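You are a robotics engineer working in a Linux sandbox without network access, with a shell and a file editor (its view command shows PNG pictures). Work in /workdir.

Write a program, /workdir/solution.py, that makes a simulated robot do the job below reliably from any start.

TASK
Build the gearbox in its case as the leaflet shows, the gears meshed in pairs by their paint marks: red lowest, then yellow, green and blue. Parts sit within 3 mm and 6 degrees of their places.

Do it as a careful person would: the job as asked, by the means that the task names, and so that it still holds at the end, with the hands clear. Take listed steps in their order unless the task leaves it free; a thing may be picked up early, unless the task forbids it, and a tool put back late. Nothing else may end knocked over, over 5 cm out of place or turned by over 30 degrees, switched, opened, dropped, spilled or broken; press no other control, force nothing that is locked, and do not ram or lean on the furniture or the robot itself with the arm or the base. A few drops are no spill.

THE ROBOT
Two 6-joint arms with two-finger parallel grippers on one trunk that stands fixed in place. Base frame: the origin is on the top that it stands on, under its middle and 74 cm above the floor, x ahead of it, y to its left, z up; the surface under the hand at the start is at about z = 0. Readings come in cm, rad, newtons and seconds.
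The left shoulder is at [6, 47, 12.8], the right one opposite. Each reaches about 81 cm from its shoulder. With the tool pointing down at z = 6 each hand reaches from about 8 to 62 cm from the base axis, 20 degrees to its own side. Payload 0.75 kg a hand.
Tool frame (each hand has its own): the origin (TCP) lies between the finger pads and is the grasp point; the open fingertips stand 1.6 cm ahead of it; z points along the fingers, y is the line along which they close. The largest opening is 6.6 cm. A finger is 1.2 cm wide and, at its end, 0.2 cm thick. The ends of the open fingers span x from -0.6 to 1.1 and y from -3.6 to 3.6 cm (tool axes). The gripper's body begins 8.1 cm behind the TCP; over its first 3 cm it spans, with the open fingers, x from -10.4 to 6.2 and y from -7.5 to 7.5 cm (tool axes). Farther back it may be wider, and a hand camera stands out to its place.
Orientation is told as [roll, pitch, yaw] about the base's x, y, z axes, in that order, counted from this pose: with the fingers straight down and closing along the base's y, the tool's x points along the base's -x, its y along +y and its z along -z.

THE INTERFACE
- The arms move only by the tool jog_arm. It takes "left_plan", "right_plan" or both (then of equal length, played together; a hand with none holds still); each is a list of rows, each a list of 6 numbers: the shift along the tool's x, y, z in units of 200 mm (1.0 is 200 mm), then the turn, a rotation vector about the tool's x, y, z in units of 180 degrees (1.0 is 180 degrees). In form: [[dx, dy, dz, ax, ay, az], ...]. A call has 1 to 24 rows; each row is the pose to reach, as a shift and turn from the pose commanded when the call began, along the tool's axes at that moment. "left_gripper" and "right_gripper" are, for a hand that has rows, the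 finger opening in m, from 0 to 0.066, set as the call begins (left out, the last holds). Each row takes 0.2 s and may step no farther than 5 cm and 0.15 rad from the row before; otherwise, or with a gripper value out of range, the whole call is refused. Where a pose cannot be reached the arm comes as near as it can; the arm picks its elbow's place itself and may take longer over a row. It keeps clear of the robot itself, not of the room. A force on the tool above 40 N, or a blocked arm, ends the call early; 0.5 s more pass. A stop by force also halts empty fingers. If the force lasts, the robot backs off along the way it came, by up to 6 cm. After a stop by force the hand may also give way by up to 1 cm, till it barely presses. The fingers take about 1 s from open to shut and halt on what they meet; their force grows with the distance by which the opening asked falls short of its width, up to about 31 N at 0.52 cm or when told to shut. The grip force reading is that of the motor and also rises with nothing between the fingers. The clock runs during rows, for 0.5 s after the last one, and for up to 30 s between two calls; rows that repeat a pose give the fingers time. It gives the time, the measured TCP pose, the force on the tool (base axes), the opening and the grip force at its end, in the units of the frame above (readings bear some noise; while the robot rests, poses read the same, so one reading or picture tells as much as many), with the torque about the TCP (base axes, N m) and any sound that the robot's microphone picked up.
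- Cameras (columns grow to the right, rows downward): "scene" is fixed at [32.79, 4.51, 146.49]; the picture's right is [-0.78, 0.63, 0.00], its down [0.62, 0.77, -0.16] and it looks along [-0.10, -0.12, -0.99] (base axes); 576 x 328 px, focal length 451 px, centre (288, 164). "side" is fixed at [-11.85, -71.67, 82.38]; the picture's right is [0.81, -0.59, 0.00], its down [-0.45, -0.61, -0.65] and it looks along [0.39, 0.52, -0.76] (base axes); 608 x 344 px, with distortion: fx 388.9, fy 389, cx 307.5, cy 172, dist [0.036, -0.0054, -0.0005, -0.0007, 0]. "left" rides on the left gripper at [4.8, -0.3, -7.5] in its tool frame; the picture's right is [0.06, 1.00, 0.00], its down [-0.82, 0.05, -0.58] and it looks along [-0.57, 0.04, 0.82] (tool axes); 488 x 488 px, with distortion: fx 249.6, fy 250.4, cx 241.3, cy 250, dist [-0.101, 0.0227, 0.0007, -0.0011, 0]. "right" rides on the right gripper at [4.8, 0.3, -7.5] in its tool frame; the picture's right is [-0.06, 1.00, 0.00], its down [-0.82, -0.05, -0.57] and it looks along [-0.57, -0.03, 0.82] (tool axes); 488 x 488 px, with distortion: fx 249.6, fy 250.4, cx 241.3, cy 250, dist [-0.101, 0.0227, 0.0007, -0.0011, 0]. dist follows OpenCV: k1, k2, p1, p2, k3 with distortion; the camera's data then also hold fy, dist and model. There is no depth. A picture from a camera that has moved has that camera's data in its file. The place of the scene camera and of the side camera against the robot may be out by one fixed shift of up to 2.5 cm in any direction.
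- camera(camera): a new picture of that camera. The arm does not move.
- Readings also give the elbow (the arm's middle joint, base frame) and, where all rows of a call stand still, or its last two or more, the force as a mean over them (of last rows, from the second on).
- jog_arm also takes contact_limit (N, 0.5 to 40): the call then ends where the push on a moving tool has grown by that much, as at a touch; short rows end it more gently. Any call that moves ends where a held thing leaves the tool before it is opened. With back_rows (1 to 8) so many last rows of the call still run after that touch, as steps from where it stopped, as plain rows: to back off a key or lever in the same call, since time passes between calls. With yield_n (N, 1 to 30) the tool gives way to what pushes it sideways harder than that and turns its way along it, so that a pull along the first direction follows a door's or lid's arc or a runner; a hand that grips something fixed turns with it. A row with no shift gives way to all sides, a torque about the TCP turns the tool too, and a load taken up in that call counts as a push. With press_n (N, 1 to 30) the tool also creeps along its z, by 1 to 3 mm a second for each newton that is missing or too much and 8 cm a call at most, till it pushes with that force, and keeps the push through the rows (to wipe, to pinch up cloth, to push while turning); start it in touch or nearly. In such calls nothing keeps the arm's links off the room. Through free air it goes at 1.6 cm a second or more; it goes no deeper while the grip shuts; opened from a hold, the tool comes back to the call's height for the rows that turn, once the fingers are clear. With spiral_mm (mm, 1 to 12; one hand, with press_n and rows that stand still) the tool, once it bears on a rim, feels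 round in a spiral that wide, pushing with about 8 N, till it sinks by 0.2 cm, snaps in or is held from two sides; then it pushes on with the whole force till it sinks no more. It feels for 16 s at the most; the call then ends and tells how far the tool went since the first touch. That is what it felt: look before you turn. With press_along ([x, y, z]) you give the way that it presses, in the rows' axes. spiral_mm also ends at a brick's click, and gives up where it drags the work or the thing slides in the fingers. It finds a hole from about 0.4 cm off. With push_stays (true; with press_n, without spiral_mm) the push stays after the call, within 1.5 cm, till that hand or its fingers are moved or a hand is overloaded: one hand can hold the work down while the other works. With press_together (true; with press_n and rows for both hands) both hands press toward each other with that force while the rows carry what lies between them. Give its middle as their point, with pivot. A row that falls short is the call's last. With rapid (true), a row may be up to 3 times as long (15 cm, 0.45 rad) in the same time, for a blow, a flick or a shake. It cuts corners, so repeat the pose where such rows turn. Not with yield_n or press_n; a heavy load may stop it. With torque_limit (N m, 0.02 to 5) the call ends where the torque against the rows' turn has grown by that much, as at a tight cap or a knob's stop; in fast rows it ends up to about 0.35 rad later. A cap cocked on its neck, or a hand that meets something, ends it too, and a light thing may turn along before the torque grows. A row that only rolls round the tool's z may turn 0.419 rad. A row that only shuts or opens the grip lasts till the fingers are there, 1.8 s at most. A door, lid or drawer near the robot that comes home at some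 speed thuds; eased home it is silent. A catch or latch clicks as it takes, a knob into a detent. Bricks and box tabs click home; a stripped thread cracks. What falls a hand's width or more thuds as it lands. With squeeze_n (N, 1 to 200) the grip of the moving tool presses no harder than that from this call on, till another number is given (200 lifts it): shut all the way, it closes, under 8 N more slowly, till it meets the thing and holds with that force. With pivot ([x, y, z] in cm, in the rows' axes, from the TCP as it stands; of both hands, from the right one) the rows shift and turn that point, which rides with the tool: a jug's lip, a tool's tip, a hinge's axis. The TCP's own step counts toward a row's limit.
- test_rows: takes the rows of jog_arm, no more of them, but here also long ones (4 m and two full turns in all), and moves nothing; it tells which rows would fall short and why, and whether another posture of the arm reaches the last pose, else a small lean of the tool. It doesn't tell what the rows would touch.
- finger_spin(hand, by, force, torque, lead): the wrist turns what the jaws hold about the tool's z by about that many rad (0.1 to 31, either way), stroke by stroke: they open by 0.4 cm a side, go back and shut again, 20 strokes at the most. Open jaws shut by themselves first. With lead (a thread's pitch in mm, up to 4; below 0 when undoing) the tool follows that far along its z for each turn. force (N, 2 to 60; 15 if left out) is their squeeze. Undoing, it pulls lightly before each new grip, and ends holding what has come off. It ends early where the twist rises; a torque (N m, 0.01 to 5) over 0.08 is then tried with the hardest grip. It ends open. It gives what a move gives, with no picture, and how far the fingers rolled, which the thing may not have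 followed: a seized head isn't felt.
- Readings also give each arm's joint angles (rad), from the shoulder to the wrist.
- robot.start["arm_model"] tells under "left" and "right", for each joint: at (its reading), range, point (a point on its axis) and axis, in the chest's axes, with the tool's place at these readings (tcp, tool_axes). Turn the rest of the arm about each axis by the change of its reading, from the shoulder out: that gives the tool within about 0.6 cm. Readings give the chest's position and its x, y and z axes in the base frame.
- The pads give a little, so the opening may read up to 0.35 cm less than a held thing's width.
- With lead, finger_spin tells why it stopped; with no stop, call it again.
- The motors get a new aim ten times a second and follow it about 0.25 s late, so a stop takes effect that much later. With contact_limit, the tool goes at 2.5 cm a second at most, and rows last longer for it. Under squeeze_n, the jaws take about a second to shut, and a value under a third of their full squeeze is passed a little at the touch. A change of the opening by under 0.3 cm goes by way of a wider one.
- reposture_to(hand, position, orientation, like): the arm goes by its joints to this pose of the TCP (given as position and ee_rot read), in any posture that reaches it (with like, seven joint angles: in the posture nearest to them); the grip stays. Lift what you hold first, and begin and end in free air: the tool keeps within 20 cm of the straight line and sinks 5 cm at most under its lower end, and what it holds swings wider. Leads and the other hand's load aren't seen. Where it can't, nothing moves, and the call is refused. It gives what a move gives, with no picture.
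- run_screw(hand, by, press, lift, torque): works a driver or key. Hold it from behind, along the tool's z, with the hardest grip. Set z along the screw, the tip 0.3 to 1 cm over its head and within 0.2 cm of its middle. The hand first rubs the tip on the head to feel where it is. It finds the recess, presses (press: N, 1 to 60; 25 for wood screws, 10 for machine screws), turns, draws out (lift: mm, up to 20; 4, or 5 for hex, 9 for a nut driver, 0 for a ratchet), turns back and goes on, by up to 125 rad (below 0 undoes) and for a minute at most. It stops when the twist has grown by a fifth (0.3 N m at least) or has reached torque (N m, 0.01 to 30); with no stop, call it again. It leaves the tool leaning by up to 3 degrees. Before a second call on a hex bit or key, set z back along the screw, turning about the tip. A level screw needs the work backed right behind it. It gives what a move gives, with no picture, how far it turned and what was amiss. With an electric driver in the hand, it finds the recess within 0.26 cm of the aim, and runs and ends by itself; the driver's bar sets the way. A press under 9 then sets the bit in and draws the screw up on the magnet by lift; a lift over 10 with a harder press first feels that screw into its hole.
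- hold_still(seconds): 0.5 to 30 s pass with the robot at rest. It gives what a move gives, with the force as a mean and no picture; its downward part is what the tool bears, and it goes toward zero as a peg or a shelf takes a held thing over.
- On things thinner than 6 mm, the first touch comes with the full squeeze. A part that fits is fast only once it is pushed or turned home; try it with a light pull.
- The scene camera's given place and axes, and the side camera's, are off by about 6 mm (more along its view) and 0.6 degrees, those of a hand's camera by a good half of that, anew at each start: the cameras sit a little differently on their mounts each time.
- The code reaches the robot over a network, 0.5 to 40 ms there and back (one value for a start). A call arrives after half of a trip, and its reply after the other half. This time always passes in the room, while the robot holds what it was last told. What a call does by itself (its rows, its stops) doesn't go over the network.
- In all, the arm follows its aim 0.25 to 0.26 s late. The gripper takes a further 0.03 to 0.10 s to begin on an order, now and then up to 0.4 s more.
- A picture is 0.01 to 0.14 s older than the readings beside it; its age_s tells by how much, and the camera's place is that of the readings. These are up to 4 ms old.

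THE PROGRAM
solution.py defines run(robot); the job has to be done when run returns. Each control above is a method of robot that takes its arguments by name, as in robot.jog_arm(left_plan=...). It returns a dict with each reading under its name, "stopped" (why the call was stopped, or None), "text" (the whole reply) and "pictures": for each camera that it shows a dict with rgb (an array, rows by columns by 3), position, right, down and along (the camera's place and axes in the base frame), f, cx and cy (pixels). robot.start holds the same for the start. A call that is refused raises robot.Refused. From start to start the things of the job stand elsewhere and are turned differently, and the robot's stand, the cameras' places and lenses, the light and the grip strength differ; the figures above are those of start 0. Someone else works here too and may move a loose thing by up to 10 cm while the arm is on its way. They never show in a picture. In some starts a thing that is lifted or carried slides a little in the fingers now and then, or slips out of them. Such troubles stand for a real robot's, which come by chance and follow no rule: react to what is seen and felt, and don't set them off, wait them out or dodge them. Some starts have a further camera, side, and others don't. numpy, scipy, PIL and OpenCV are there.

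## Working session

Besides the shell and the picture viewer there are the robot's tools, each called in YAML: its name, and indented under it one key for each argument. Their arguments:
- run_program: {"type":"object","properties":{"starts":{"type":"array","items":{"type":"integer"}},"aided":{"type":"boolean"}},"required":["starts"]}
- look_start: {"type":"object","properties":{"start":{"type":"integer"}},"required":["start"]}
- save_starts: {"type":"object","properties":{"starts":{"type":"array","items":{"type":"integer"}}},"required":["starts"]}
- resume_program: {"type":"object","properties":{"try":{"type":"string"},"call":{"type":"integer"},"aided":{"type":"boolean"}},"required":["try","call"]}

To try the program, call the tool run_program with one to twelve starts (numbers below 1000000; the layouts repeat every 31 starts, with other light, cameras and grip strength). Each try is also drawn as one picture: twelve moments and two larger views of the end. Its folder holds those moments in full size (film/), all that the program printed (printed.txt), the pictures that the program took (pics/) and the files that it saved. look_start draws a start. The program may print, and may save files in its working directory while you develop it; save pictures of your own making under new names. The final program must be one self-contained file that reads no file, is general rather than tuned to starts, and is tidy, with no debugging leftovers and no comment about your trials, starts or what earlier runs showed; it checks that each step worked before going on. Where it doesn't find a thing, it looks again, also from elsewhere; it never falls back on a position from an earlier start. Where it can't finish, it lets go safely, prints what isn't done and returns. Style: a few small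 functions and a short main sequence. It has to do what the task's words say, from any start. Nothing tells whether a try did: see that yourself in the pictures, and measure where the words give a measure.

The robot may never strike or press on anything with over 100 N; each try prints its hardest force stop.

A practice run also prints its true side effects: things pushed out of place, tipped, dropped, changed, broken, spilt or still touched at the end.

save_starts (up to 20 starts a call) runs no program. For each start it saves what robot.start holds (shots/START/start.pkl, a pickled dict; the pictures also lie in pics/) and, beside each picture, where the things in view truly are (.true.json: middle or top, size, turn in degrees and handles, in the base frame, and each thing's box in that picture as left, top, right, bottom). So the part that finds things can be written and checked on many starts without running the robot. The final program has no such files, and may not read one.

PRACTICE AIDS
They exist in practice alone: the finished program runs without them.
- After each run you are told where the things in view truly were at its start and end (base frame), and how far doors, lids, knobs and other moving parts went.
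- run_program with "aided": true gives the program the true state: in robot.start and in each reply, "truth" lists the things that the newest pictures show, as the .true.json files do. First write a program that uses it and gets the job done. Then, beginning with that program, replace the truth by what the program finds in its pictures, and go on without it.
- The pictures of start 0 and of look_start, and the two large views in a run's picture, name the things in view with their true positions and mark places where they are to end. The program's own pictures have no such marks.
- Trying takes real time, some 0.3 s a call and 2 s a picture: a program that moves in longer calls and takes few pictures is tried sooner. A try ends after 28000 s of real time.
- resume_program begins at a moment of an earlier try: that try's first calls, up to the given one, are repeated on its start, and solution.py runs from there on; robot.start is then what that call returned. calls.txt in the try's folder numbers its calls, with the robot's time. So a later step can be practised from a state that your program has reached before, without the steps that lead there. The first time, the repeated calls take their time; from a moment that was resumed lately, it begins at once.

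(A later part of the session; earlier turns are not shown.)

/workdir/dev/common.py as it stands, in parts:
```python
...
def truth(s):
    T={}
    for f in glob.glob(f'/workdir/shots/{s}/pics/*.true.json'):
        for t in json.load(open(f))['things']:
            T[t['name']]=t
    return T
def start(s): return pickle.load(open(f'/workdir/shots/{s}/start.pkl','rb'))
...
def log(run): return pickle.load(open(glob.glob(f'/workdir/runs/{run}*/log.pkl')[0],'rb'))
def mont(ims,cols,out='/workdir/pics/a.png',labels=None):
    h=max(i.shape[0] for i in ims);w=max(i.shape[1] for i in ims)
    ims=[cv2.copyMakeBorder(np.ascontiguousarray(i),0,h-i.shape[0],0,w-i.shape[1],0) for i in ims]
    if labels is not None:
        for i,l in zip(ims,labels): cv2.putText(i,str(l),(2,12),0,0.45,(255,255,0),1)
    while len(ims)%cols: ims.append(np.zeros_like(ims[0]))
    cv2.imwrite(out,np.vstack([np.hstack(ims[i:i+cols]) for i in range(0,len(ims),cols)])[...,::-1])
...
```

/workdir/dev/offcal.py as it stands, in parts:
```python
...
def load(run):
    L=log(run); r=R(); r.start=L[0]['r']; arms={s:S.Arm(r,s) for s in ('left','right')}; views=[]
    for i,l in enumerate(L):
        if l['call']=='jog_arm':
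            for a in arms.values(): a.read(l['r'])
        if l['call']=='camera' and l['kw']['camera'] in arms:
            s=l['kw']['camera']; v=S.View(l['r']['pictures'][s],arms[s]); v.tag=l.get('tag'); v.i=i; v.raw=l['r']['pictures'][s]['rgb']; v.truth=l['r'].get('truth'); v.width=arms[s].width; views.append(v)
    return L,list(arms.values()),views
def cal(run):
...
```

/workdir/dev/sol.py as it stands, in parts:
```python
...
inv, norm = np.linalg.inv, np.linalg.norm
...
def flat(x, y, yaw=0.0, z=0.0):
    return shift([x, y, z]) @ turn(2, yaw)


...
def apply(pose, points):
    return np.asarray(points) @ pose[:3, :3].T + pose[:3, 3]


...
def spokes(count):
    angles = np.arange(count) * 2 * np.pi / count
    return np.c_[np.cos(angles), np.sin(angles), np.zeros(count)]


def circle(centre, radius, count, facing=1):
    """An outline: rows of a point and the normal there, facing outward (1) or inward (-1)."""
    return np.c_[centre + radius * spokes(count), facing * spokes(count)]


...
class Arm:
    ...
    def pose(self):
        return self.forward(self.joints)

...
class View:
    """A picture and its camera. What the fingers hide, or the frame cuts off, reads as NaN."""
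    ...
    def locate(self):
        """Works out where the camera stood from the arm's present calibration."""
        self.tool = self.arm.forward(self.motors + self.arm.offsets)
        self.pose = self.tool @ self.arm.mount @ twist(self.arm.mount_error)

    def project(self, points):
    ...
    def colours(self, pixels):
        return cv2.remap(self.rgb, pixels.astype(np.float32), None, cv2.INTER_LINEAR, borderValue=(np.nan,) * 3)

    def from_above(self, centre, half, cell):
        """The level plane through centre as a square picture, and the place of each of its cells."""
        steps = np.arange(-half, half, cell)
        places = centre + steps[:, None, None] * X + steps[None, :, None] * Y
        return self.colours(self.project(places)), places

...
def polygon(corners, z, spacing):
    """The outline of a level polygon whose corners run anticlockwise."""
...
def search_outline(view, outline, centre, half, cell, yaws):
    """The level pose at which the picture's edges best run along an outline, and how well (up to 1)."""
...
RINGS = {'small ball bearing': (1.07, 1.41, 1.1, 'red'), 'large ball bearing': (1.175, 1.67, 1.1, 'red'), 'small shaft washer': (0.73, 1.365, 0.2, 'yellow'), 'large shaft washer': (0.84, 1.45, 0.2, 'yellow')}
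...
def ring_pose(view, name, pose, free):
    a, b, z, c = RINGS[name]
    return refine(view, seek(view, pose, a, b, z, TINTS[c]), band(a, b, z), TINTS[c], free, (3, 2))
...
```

View /workdir/pics/a.png

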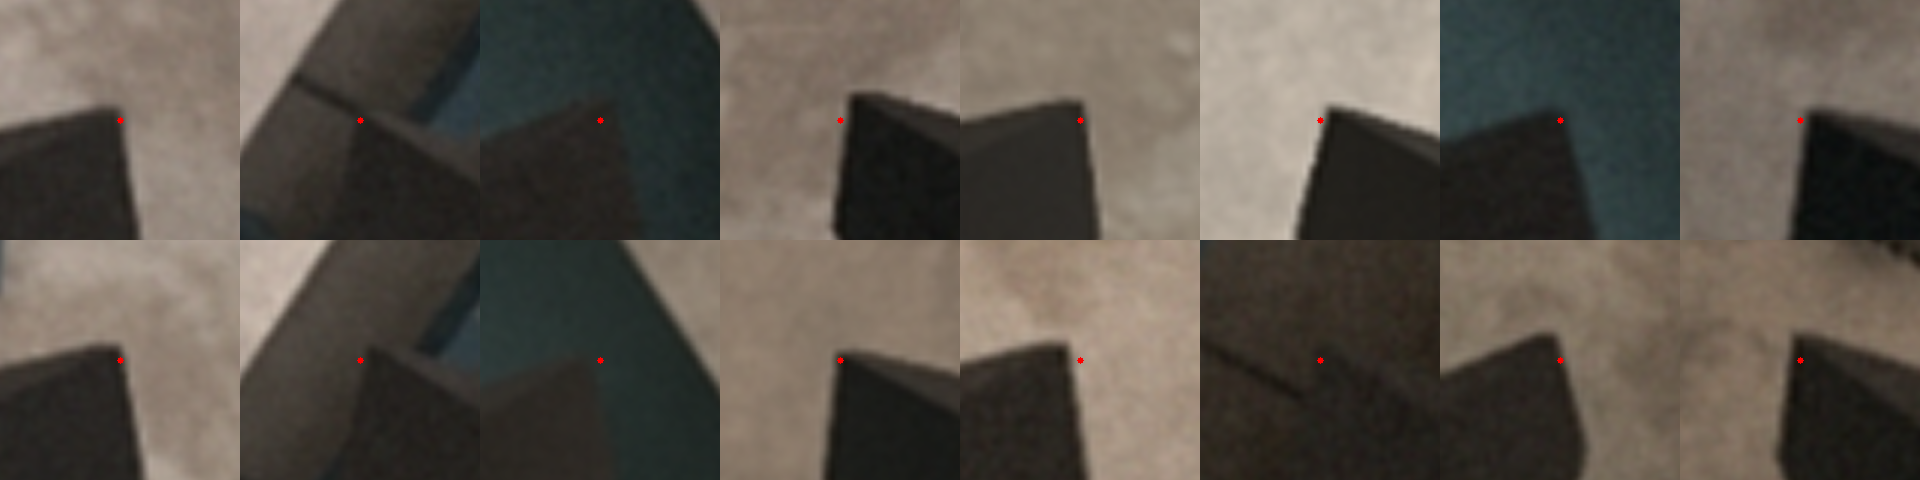

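```bash
cd /workdir/dev; cat > lay.py <<'E'
from common import *; import sol as S
ims=[]; cases={}
for n in range(31):
    st=start(n); best=(-1,None)
    for c in ('scene','side'):
        v=S.View(st['pictures'][c]); r=S.search_outline(v,S.polygon(S.RIM,S.RIM_TOP,0.3),[35,-2],28,0.3,np.arange(-0.4,0.4,0.04))
        if r[0]>best[0]: best=r
    cases[n]=best[1]; v=S.View(st['pictures']['scene'])
    im,pl=v.from_above(np.array([42,0,0]),60,0.4); im=np.nan_to_num(im).astype(np.uint8)[40:260].copy()
    px=lambda p:(int((p[1]+60)/0.4),int((p[0]+18)/0.4-40))
    cv2.polylines(im,[np.array([px(p) for p in S.apply(best[1],np.c_[S.RIM,np.zeros(18)])])],True,(255,0,0))
    for k,t in truth(n).items(): cv2.circle(im,px(t['centre']),5,(0,255,0) if t['size'][2]>5 else (0,255,255))
    ims.append(im)
pickle.dump(cases,open('cases.pkl','wb')); mont(ims[:30],6,labels=range(31))
E
python3 lay.py
```

```text
(no output)
```

View /workdir/pics/a.png

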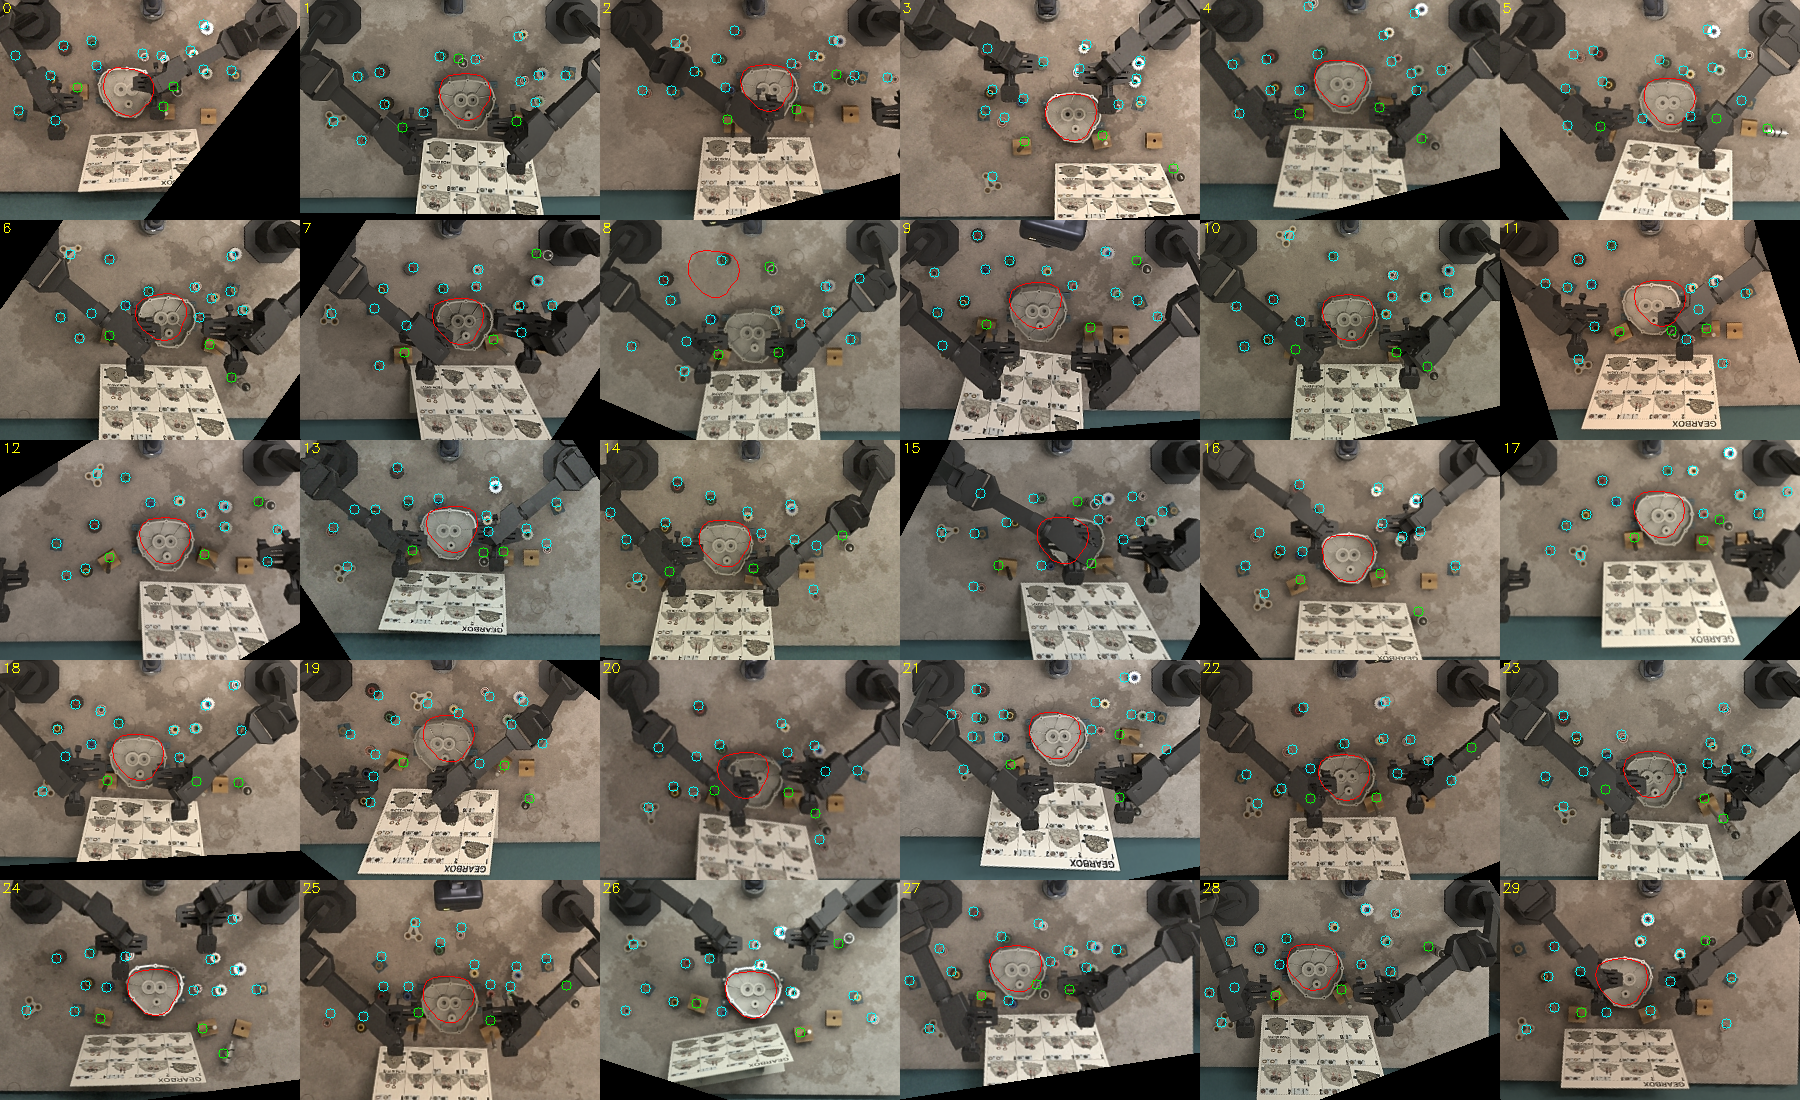

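```bash
cd /workdir/dev; cat > cache.py <<'E'
from offcal import *; import os
def cached(run):
    """Calibrated views of a run (calibration cached)."""
    f=f'/tmp/w/cal_{run}.pkl'
    if not os.path.exists(f):
        L,arms,views,case,ms=cal(run); pickle.dump(([(a.offsets,a.mount_error) for a in arms],case),open(f,'wb'))
    L,arms,views=load(run); c,case=pickle.load(open(f,'rb'))
    for a,(o,m) in zip(arms,c): a.offsets,a.mount_error=o,m
    for v in views: v.locate()
    T={t['name']:t for v in views[::-1] for t in v.truth or []}
    return L,arms,views,case,T
E
cat > chk2.py <<'E'
from cache import *; import warnings; warnings.simplefilter('ignore')
rows={k:[] for k in S.RINGS}; ims={k:[] for k in S.RINGS}
for n in (21,3,24,28):
    L,arms,views,case,T=cached(f'007_start{n}')
    W={a:np.nanmedian(np.vstack([v.from_above(S.apply(case,[0,0,3]),5,0.2)[0].reshape(-1,3) for v in views if v.arm is a and v.tag=='case']),0) for a in arms}; print(n,list(W.values()))
    for name in S.RINGS:
        t=T[name]; P=S.flat(*t['centre'][:2],z=t['foot_top_z'][0]); a,b,z,c=S.RINGS[name]
        for v in views:
            u=v.project(P[:3,3]); d=np.linalg.norm(v.pose[:3,3]-P[:3,3])
            if v.tag=='survey' and d<45 and 20<u[0]<468 and 20<u[1]<300:
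                try: p,k,e=S.ring_pose(v,name,P,(0,1))
                except Exception: continue
                if k<55: continue
                w=W[v.arm]/W[v.arm].mean(); ring=lambda r,z:v.colours(v.project(S.apply(p,S.spokes(128)*r+z*S.Z))[None])[0]/w
                col=np.nanmedian(ring((a+b)/2,z),0); lc=np.log(col+15); ch=lc@np.exp(2j*np.pi/3*np.arange(3))
                face=np.nanmedian(ring(1.6,1.4)); tab=np.nanmedian(ring(4,0)); amp=[]
                for nt in (16,19,22,25,28):
                    g=np.log(ring(nt/10,1.3).mean(1)+15); g=np.nan_to_num(g-np.nanmean(g)); F=np.abs(np.fft.rfft(g)); amp.append(F[nt]/np.sqrt((F[8:]**2).sum()))
                rows[name].append((n,round(d),round(np.degrees(np.arccos((v.pose[2,3])/d))),round(np.degrees(np.angle(ch))),round(abs(ch),2),round(face/col.max(),2),round(face/tab,2),np.round(amp,1).tolist()))
                ims[name].append(cv2.resize(np.nan_to_num(v.from_above(S.apply(p,[0,0,z]),3.5,0.06)[0]/w).clip(0,255).astype(np.uint8),(110,110)))
for k,r in rows.items():
    r=sorted(r,key=lambda x:x[2]); print(k); 
    for j,nm in ((2,'ang'),(3,'hue'),(4,'sat'),(5,'f/p'),(6,'f/t')): print('  ',nm,[float(f'{x[j]:.3g}') for x in r])
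    print('   teeth',np.mean([x[7] for x in r],0),np.min([x[7] for x in r],0),np.max([x[7] for x in r],0))
mont(sum([(v+[np.zeros((110,110,3),np.uint8)]*16)[:16] for v in ims.values()],[]),16)
E
python3 chk2.py
```

```text
21 [array([158.417, 148.307, 137.658], dtype=float32), array([172.862, 160.311, 146.339], dtype=float32)]Traceback (most recent call last):
  File "/workdir/dev/chk2.py", line 19, in <module>
    rows[name].append((n,round(d),round(np.degrees(np.arccos((v.pose[2,3])/d))),round(np.degrees(np.angle(ch))),round(abs(ch),2),round(face/col.max(),2),round(face/tab,2),np.round(amp,1).tolist()))
                                  ~~~~~^^^^^^^^^^^^^^^^^^^^^^^^^^^^^^^^^^^^^^^^
ValueError: cannot convert float NaN to integer
```

View /workdir/pics/a.png

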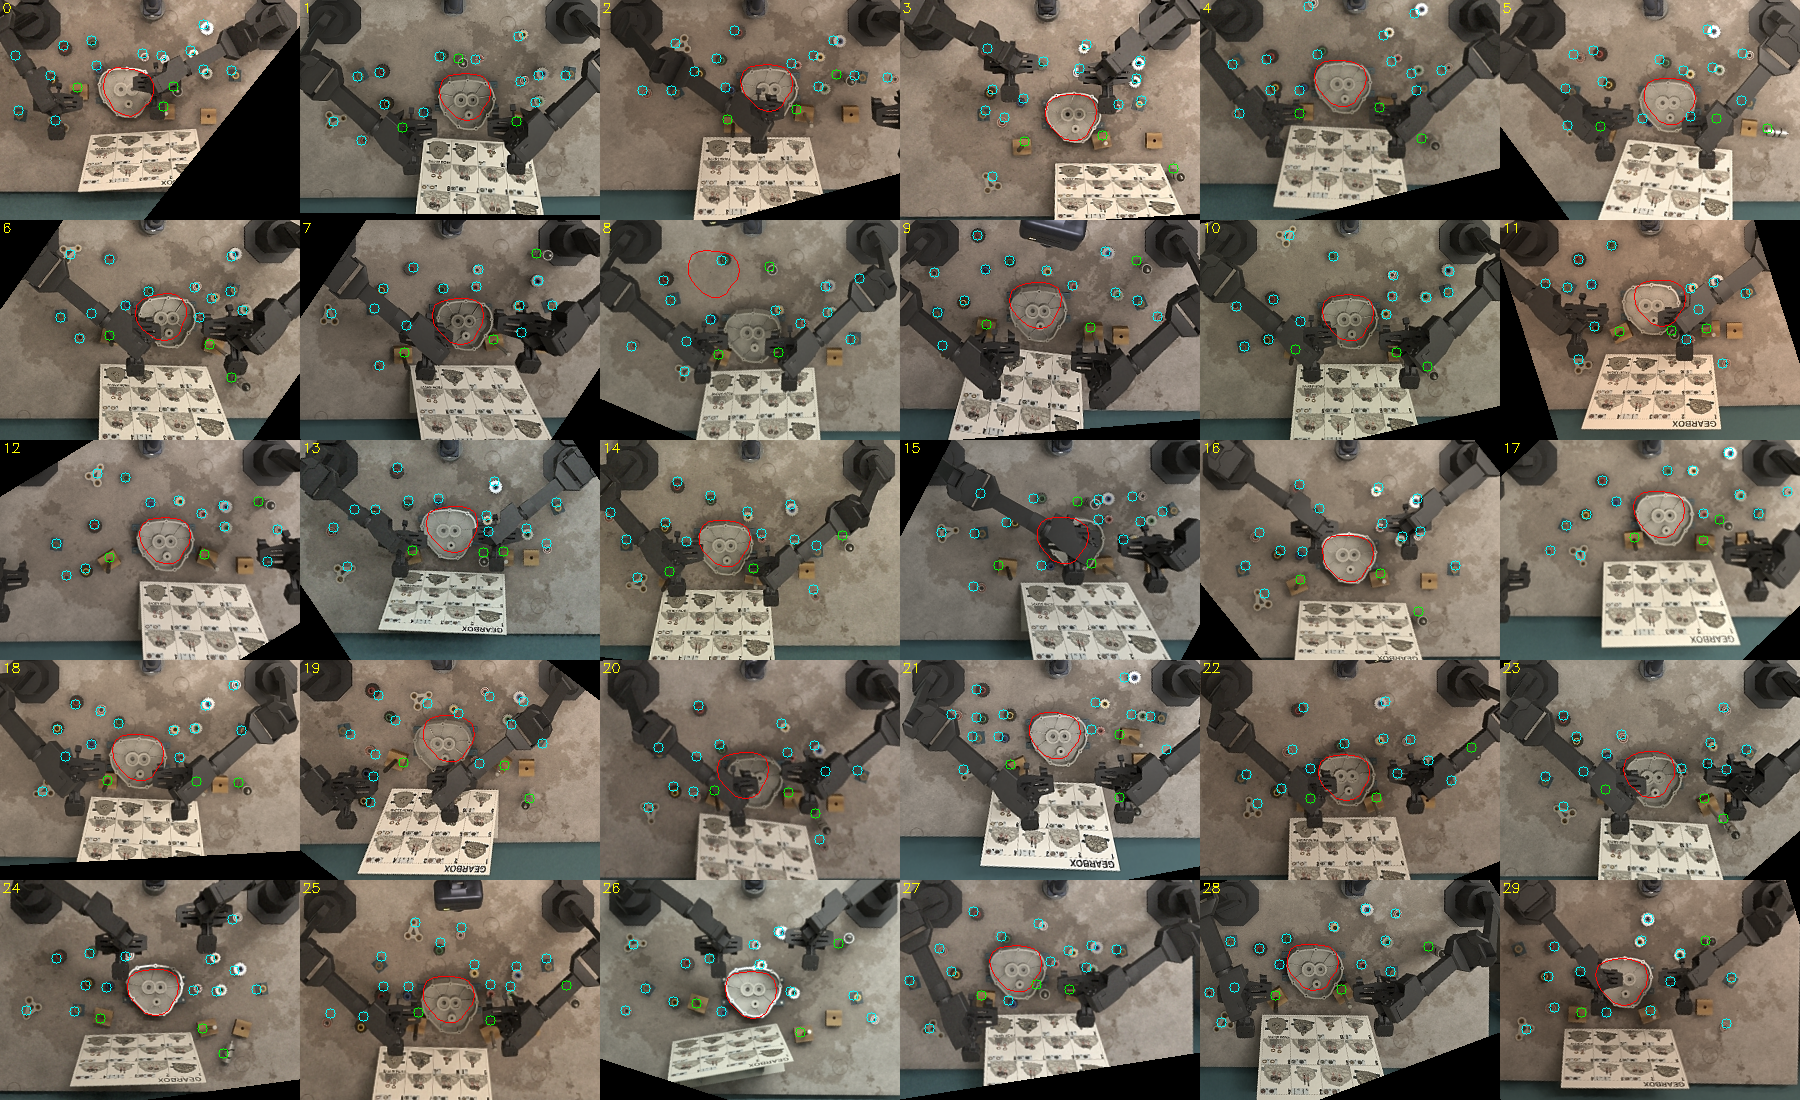

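```bash
cd /workdir/dev; sed -i 's/np.arccos((v.pose\[2,3\])\/d)/np.arccos((v.pose[2,3]-P[2,3])\/d)/' chk2.py; python3 chk2.py && echo ok
```

```text
21 [array([158.417, 148.307, 137.658], dtype=float32), array([172.862, 160.311, 146.339], dtype=float32)]
3 [array([130.312, 124.844, 111.422], dtype=float32), array([141.065, 132.269, 120.082], dtype=float32)]
24 [array([128.52 , 119.337, 106.817], dtype=float32), array([162.917, 151.321, 134.854], dtype=float32)]
28 [array([144.002, 128.781, 110.555], dtype=float32), array([186.816, 171.393, 150.693], dtype=float32)]
small ball bearing
   ang [12.0, 13.0, 13.0, 15.0, 17.0, 19.0, 19.0, 27.0, 31.0, 35.0]
   hue [-3.0, 11.0, 13.0, 4.0, 8.0, 11.0, 11.0, 1.0, 13.0, 6.0]
   sat [0.28, 0.54, 0.59, 0.4, 0.36, 0.48, 0.39, 0.23, 0.4, 0.24]
   f/p [1.88, 1.37, 1.35, 1.85, 1.3, 1.17, 1.15, 1.26, 1.08, 1.05]
   f/t [1.87, 1.43, 1.11, 1.93, 1.21, 1.08, 1.05, 1.3, 1.13, 1.14]
   teeth [0.2  0.16 0.09 0.08 0.08] [0.1 0.1 0.  0.  0. ] [0.4 0.3 0.1 0.2 0.1]
large ball bearing
   ang [13.0, 13.0, 17.0, 17.0, 19.0, 20.0, 21.0, 27.0, 29.0, 35.0]
   hue [5.0, 6.0, 7.0, 15.0, 13.0, 14.0, 14.0, 15.0, 16.0, 15.0]
   sat [0.4, 0.38, 0.45, 0.68, 0.66, 0.62, 0.68, 0.58, 0.7, 0.54]
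   f/p [1.11, 1.04, 1.05, 0.88, 0.78, 0.85, 0.85, 0.84, 0.91, 0.98]
   f/t [1.17, 1.14, 1.07, 0.91, 0.82, 0.84, 0.9, 0.84, 0.94, 0.92]
   teeth [0.17 0.16 0.07 0.08 0.11] [0.1 0.1 0.  0.  0. ] [0.3 0.3 0.3 0.2 0.3]
small shaft washer
   ang [2.0, 8.0, 21.0, 27.0, 27.0, 27.0, 29.0, 32.0, 33.0, 34.0, 45.0]
   hue [47.0, 54.0, 43.0, 44.0, 42.0, 45.0, 44.0, 44.0, 43.0, 43.0, 43.0]
   sat [0.65, 0.4, 0.62, 0.71, 0.56, 0.64, 0.69, 0.62, 0.68, 0.68, 0.48]
   f/p [0.47, 0.38, 0.55, 0.65, 0.73, 0.56, 0.68, 0.79, 0.77, 0.77, 0.93]
   f/t [0.7, 0.7, 0.7, 0.79, 0.73, 0.83, 0.77, 0.77, 0.88, 0.8, 1.0]
   teeth [0.164 0.109 0.1   0.082 0.082] [0.1 0.  0.  0.  0. ] [0.4 0.2 0.2 0.2 0.2]
large shaft washer
   ang [6.0, 7.0, 12.0, 12.0, 21.0, 21.0, 24.0, 25.0, 31.0, 33.0, 35.0, 35.0, 38.0]
   hue [45.0, 45.0, 43.0, 52.0, 45.0, 43.0, 44.0, 45.0, 44.0, 44.0, 42.0, 44.0, 43.0]
   sat [0.64, 0.68, 0.67, 0.47, 0.57, 0.63, 0.75, 0.65, 0.68, 0.7, 0.5, 0.71, 0.46]
   f/p [0.39, 0.47, 0.54, 0.44, 0.56, 0.54, 0.5, 0.57, 0.7, 0.77, 0.81, 0.77, 0.84]
   f/t [0.63, 0.67, 0.63, 0.83, 0.84, 0.59, 0.57, 0.79, 0.76, 0.79, 0.86, 0.83, 0.76]
   teeth [0.154 0.1   0.085 0.085 0.092] [0.1 0.  0.  0.  0. ] [0.2 0.2 0.2 0.2 0.2]
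red marked input gear
   ang [8.0, 14.0, 17.0, 19.0, 20.0, 23.0, 24.0, 25.0, 26.0, 28.0, 31.0, 32.0, 37.0, 37.0, 41.0]
   hue [-2.0, 2.0, 4.0, 0.0, 0.0, 1.0, 4.0, 3.0, 3.0, 3.0, 4.0, 4.0, 2.0, 1.0, 2.0]
   sat [0.57, 0.67, 0.75, 0.57, 0.65, 0.7, 0.65, 0.59, 0.67, 0.69, 0.62, 0.54, 0.69, 0.72, 0.49]
   f/p [0.76, 0.67, 0.63, 0.71, 0.66, 0.65, 0.68, 0.65, 0.68, 0.64, 0.63, 0.73, 0.62, 0.63, 0.67]
   f/t [1.15, 0.97, 0.88, 1.0, 1.01, 0.98, 0.98, 0.97, 0.97, 0.96, 0.9, 0.96, 0.91, 0.97, 0.9]
   teeth [0.753 0.207 0.18  0.087 0.067] [0.2 0.1 0.1 0.  0. ] [1.  0.5 0.3 0.2 0.1]
red marked output gear
   ang [5.0, 5.0, 10.0, 11.0, 14.0, 17.0, 20.0, 24.0, 27.0, 29.0, 32.0, 34.0]
   hue [1.0, -1.0, 0.0, 0.0, 0.0, 2.0, 3.0, 4.0, -1.0, 3.0, -3.0, 3.0]
   sat [0.58, 0.52, 0.55, 0.5, 0.45, 0.6, 0.63, 0.6, 0.52, 0.71, 0.35, 0.7]
   f/p [0.4, 0.58, 0.56, 0.52, 0.65, 0.38, 0.35, 0.38, 0.48, 0.32, 0.78, 0.31]
   f/t [0.5, 0.73, 0.76, 0.63, 0.85, 0.47, 0.46, 0.44, 0.64, 0.44, 0.94, 0.38]
   teeth [0.175 0.167 0.175 0.175 0.367] [0.  0.1 0.  0.1 0. ] [0.4 0.3 0.4 0.4 0.6]
yellow marked input gear
   ang [7.0, 10.0, 19.0, 19.0, 22.0, 24.0, 24.0, 28.0, 28.0, 30.0, 31.0, 33.0, 34.0, 37.0]
   hue [52.0, 51.0, 49.0, 51.0, 52.0, 50.0, 51.0, 51.0, 51.0, 51.0, 51.0, 52.0, 49.0, 47.0]
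   sat [0.46, 0.55, 0.62, 0.66, 0.74, 0.5, 0.61, 0.52, 0.56, 0.54, 0.55, 0.66, 0.43, 0.27]
   f/p [1.1, 1.13, 0.66, 0.67, 0.68, 0.81, 0.64, 0.68, 0.72, 1.08, 0.89, 0.63, 0.77, 1.0]
   f/t [1.92, 2.05, 1.16, 1.21, 1.32, 1.43, 1.17, 1.21, 1.24, 1.92, 1.53, 1.21, 1.28, 1.75]
   teeth [0.129 0.807 0.136 0.121 0.1  ] [0.  0.6 0.  0.  0. ] [0.3 1.  0.2 0.3 0.2]
yellow marked output gear
   ang [8.0, 16.0, 20.0, 23.0, 24.0, 27.0, 27.0, 32.0, 32.0, 34.0, 38.0, 41.0]
   hue [50.0, 50.0, 50.0, 50.0, 50.0, 51.0, 50.0, 50.0, 50.0, 50.0, 51.0, 50.0]
   sat [0.53, 0.51, 0.74, 0.62, 0.56, 0.63, 0.6, 0.55, 0.56, 0.58, 0.66, 0.63]
   f/p [0.5, 0.4, 0.24, 0.28, 0.34, 0.35, 0.3, 0.47, 0.41, 0.34, 0.28, 0.31]
   f/t [0.81, 0.62, 0.42, 0.45, 0.49, 0.46, 0.44, 0.56, 0.5, 0.44, 0.4, 0.43]
   teeth [0.233 0.15  0.333 0.242 0.292] [0.  0.  0.1 0.1 0.1] [0.5 0.3 0.5 0.7 0.5]
green marked input gear
   ang [3.0, 5.0, 8.0, 10.0, 13.0, 21.0, 23.0, 28.0, 30.0, 31.0, 32.0, 32.0, 33.0, 38.0]
   hue [137.0, 142.0, 135.0, 139.0, 137.0, 131.0, 139.0, 138.0, 137.0, 136.0, 138.0, 139.0, 136.0, 133.0]
   sat [0.29, 0.37, 0.36, 0.4, 0.4, 0.4, 0.43, 0.3, 0.47, 0.38, 0.4, 0.47, 0.45, 0.24]
   f/p [1.64, 1.65, 1.27, 1.29, 1.2, 1.14, 1.11, 1.07, 0.96, 1.0, 0.97, 1.0, 0.98, 1.19]
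   f/t [1.96, 1.87, 1.66, 1.69, 1.58, 1.42, 1.29, 1.23, 1.27, 1.12, 1.09, 1.16, 1.3, 1.29]
   teeth [0.207 0.1   0.821 0.207 0.143] [0.1 0.  0.3 0.  0. ] [0.4 0.4 1.  0.4 0.4]
green marked output gear
   ang [9.0, 11.0, 14.0, 18.0, 21.0, 22.0, 23.0, 24.0, 28.0, 28.0, 30.0, 32.0, 37.0]
   hue [138.0, 136.0, 138.0, 135.0, 137.0, 134.0, 135.0, 141.0, 142.0, 139.0, 136.0, 139.0, 136.0]
   sat [0.35, 0.32, 0.32, 0.33, 0.34, 0.36, 0.35, 0.22, 0.24, 0.22, 0.35, 0.37, 0.32]
   f/p [0.44, 0.52, 0.59, 0.51, 0.39, 0.4, 0.44, 0.98, 0.92, 0.69, 0.42, 0.37, 0.6]
   f/t [0.47, 0.56, 0.58, 0.44, 0.4, 0.44, 0.52, 1.07, 0.99, 0.63, 0.4, 0.4, 0.51]
   teeth [0.138 0.246 0.385 0.246 0.238] [0.  0.1 0.1 0.1 0.1] [0.4 0.5 0.8 0.5 0.4]
blue marked input gear
   ang [5.0, 5.0, 6.0, 16.0, 17.0, 20.0, 25.0, 32.0, 34.0, 38.0]
   hue [-142.0, -142.0, -143.0, -144.0, -142.0, -145.0, -142.0, -141.0, -144.0, -145.0]
   sat [0.43, 0.53, 0.57, 0.59, 0.51, 0.67, 0.46, 0.48, 0.71, 0.72]
   f/p [1.23, 1.38, 1.25, 0.92, 1.26, 0.87, 1.31, 0.87, 0.73, 0.76]
   f/t [1.74, 2.11, 1.8, 1.26, 2.0, 1.24, 1.72, 1.24, 1.03, 1.05]
   teeth [0.17 0.18 0.09 0.83 0.17] [0.  0.1 0.  0.4 0. ] [0.3 0.4 0.3 1.  0.4]
blue marked output gear
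   ang [9.0, 12.0, 19.0, 23.0, 25.0, 26.0, 30.0, 31.0, 33.0, 33.0, 35.0, 36.0, 37.0, 40.0]
   hue [-143.0, -144.0, -142.0, -143.0, -143.0, -142.0, -140.0, -145.0, -143.0, -143.0, -144.0, -146.0, -144.0, -143.0]
   sat [0.55, 0.59, 0.47, 0.51, 0.45, 0.47, 0.43, 0.62, 0.45, 0.55, 0.58, 0.63, 0.62, 0.57]
   f/p [0.42, 0.33, 0.59, 0.39, 0.46, 0.45, 0.68, 0.31, 0.55, 0.34, 0.3, 0.28, 0.32, 0.32]
   f/t [0.55, 0.46, 0.83, 0.46, 0.45, 0.54, 0.89, 0.4, 0.55, 0.4, 0.38, 0.4, 0.41, 0.38]
   teeth [0.314 0.379 0.257 0.2   0.1  ] [0.1 0.1 0.1 0.  0. ] [0.5 0.7 0.5 0.5 0.3]
ok
```

View /workdir/pics/a.png

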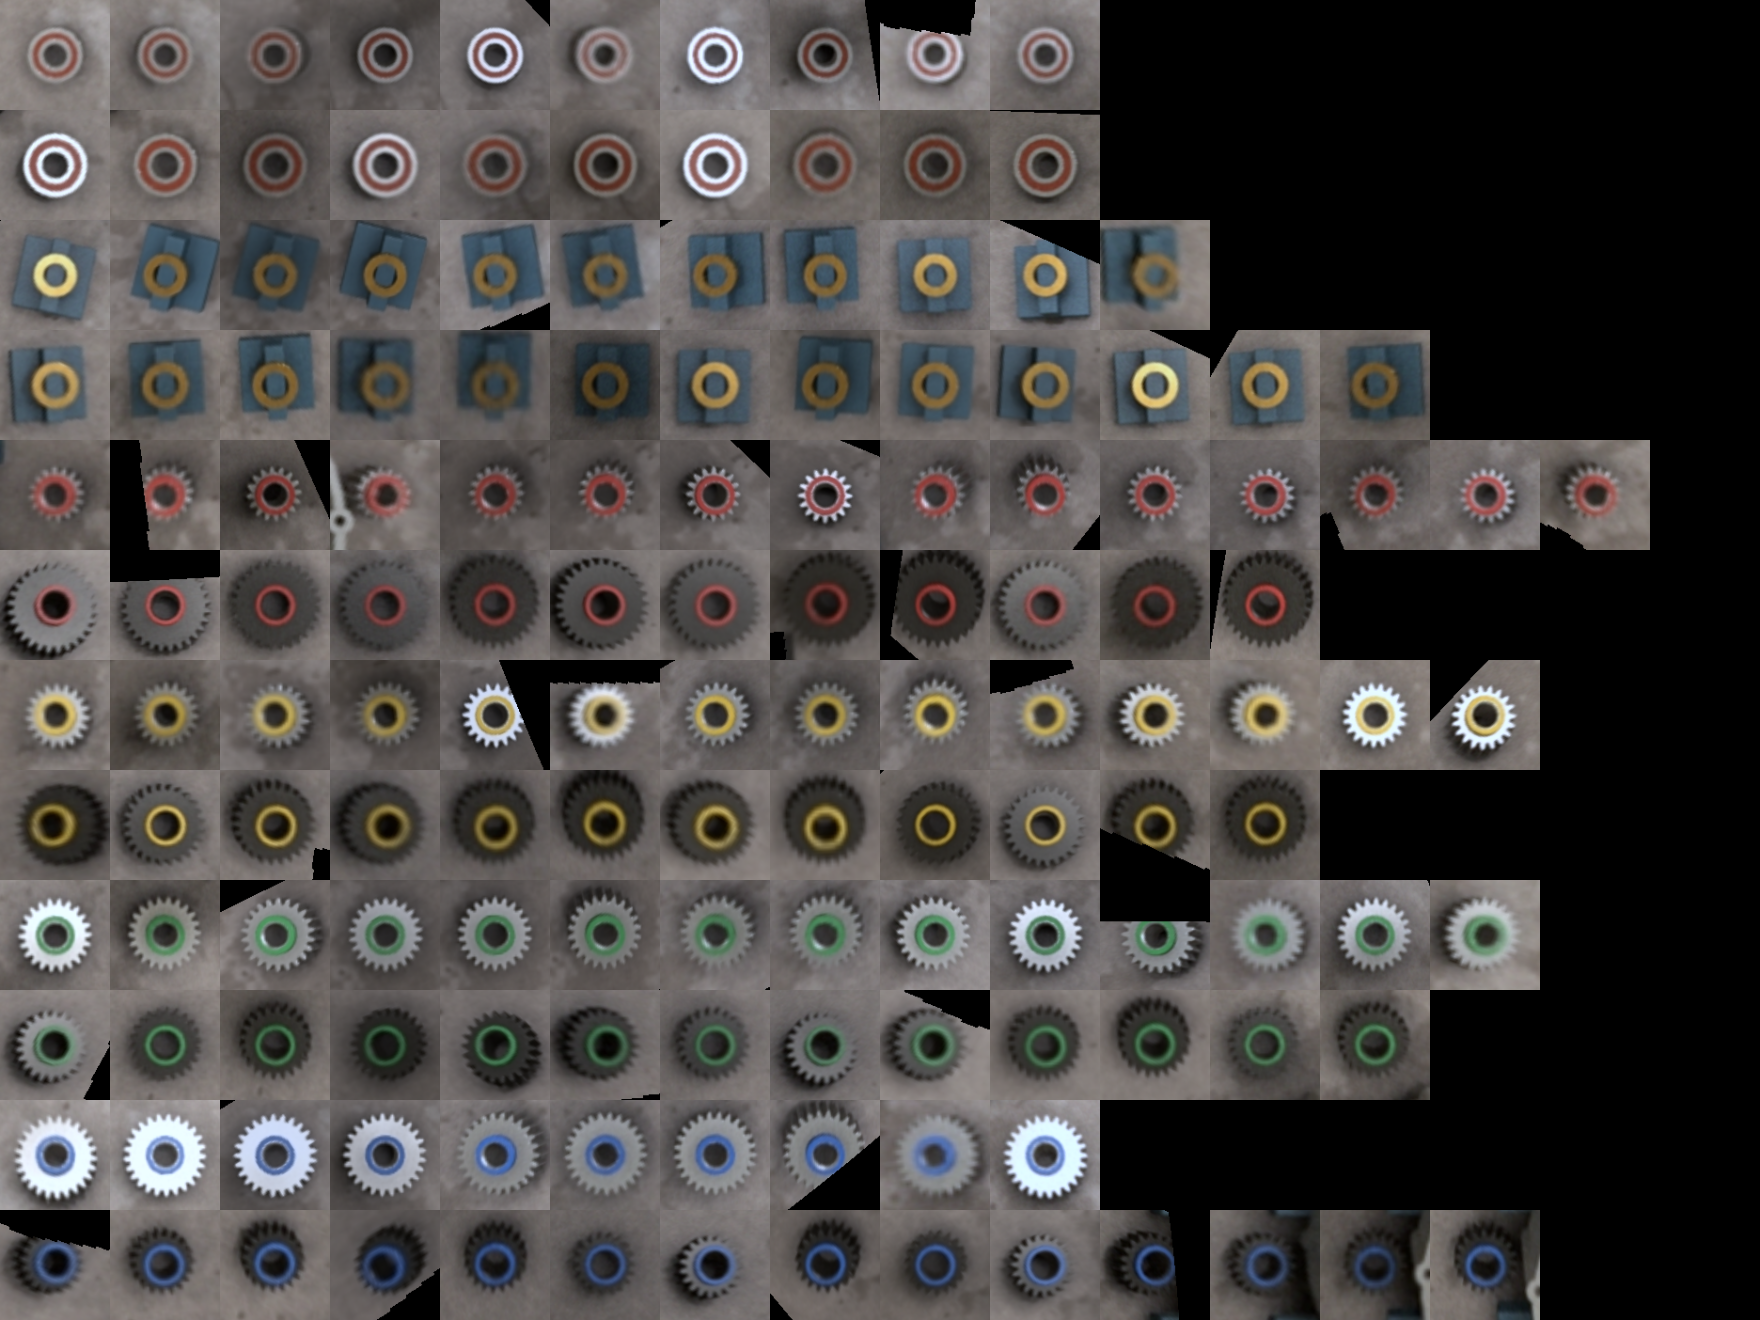

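```bash
cd /workdir/dev; cat > chk3.py <<'E'
from cache import *; from scipy.optimize import least_squares
L,arms,views,case,T=cached('007_start21'); V={v.i:v for v in views}
def tri(obs):
    r=least_squares(lambda p:np.concatenate([V[i].project(p)-u for i,u in obs]),[50,0,5.]); return r.x,np.abs(r.fun).max()
print('front right',tri([(50,(632-488,794-488)),(59,(1676-1464,746-488)),(61,(253,1252-976)),(67,(1087-976,1077-976)),(69,(1729-1464,1087-976))]))
print('front left',tri([(50,(818-488,641-488)),(52,(1139-976,631-488)),(5,(430,73)),(42,(1505-1464,147)),(67,(1294-976,1265-976))]))
print('top right',tri([(61,(248,1451-976)),(69,(1656-1464,1392-976))]))
ims=[]
for name,z,h in (('bearing plate',0.9,6),('selector drum',8.6,6),('output shaft',3,6),('input shaft',3,6)):
  o=[]
  for n in (21,28,3):
    L,arms,views,case,T=cached(f'007_start{n}'); c=np.r_[T[name]['centre'][:2],z]
    for v in views:
        u=v.project(c)
        if v.tag=='survey' and np.linalg.norm(v.pose[:3,3]-c)<42 and np.isfinite(v.colours(u[None,None])).all():
            o.append(np.nan_to_num(v.from_above(c,h,0.06)[0]).astype(np.uint8))
  ims+=(o+[o[0]*0]*9)[:9]
mont(ims,9)
E
python3 chk3.py; python3 -c "
import pickle
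c=pickle.load(open('cal_005.pkl','rb')); print(type(c)); 
for k,v in list(c.items())[:1]: print(k,v.keys())
print([(k,v['tag']) for k,v in c.items()])"
```

```text
front right (array([ 45.64 , -24.591,   0.561]), np.float64(1.7929122103169561))
front left (array([46.797, 17.314,  0.443]), np.float64(3.27554875994565))
top right (array([ 60.829, -24.857,  26.547]), np.float64(0.19279197225077382))
<class 'dict'>
6 dict_keys(['position', 'right', 'down', 'along', 'f', 'cx', 'cy', 'fy', 'dist', 'model', 'age_s', 'rgb', 'tag', 'centre', 'side', 'nominal', 'q', 'H'])
[(6, 'case'), (8, 'case'), (10, 'case'), (12, 'case'), (14, 'case'), (16, 'case'), (18, 'case'), (20, 'case'), (22, 'case'), (24, 'case'), (26, 'case'), (28, 'case'), (30, 'case'), (32, 'case'), (34, 'case'), (36, 'case'), (38, 'case'), (40, 'case'), (42, 'case'), (44, 'case'), (46, 'case'), (48, 'case'), (50, 'case'), (52, 'case'), (54, 'case'), (56, 'case'), (59, 'small ball bearing'), (61, 'small ball bearing'), (63, 'small ball bearing'), (65, 'small ball bearing'), (67, 'small ball bearing'), (69, 'input shaft'), (71, 'input shaft'), (73, 'input shaft'), (75, 'input shaft'), (77, 'input shaft'), (79, 'red marked input gear'), (81, 'red marked input gear'), (83, 'red marked input gear'), (85, 'red marked input gear'), (87, 'red marked input gear'), (89, 'yellow marked input gear'), (91, 'yellow marked input gear'), (93, 'yellow marked input gear'), (95, 'yellow marked input gear'), (97, 'yellow marked input gear'), (99, 'green marked input gear'), (101, 'green marked input gear'), (103, 'green marked input gear'), (105, 'green marked input gear'), (107, 'green marked input gear'), (109, 'blue marked input gear'), (111, 'blue marked input gear'), (113, 'blue marked input gear'), (115, 'blue marked input gear'),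 (117, 'blue marked input gear'), (119, 'small shaft washer'), (121, 'small shaft washer'), (123, 'small shaft washer'), (125, 'small shaft washer'), (127, 'small shaft washer'), (129, 'selector drum'), (131, 'selector drum'), (135, 'case'), (137, 'case'), (139, 'case'), (141, 'case'), (143, 'case'), (145, 'case'), (147, 'case'), (149, 'case'), (151, 'case'), (153, 'case'), (155, 'case'), (157, 'case'), (159, 'case'), (161, 'case'), (163, 'case'), (165, 'case'), (167, 'case'), (169, 'case'), (171, 'case'), (173, 'case'), (175, 'case'), (177, 'case'), (179, 'case'), (181, 'case'), (183, 'case'), (185, 'case'), (188, 'large ball bearing'), (190, 'large ball bearing'), (192, 'large ball bearing'), (194, 'large ball bearing'), (196, 'large ball bearing'), (198, 'output shaft'), (200, 'output shaft'), (202, 'red marked output gear'), (204, 'red marked output gear'), (206, 'red marked output gear'), (208, 'red marked output gear'), (210, 'red marked output gear'), (212, 'yellow marked output gear'), (214, 'yellow marked output gear'), (216, 'yellow marked output gear'), (218, 'yellow marked output gear'), (220, 'yellow marked output gear'), (222, 'green marked output gear'), (224, 'green marked output gear'), (226, 'green marked output gear'), (228, 'green marked output gear'), (230, 'green marked output gear'), (232, 'blue marked output gear'), (234, 'blue marked output gear'), (236, 'blue marked output gear'), (238, 'blue marked output gear'), (240, 'blue marked output gear'), (242, 'large shaft washer'), (244, 'large shaft washer'), (246, 'large shaft washer'), (248, 'large shaft washer'), (250, 'large shaft washer'), (252, 'bearing plate'), (254, 'bearing plate'), (256, 'bearing plate'), (258, 'bearing plate'), (260, 'bearing plate')]
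```

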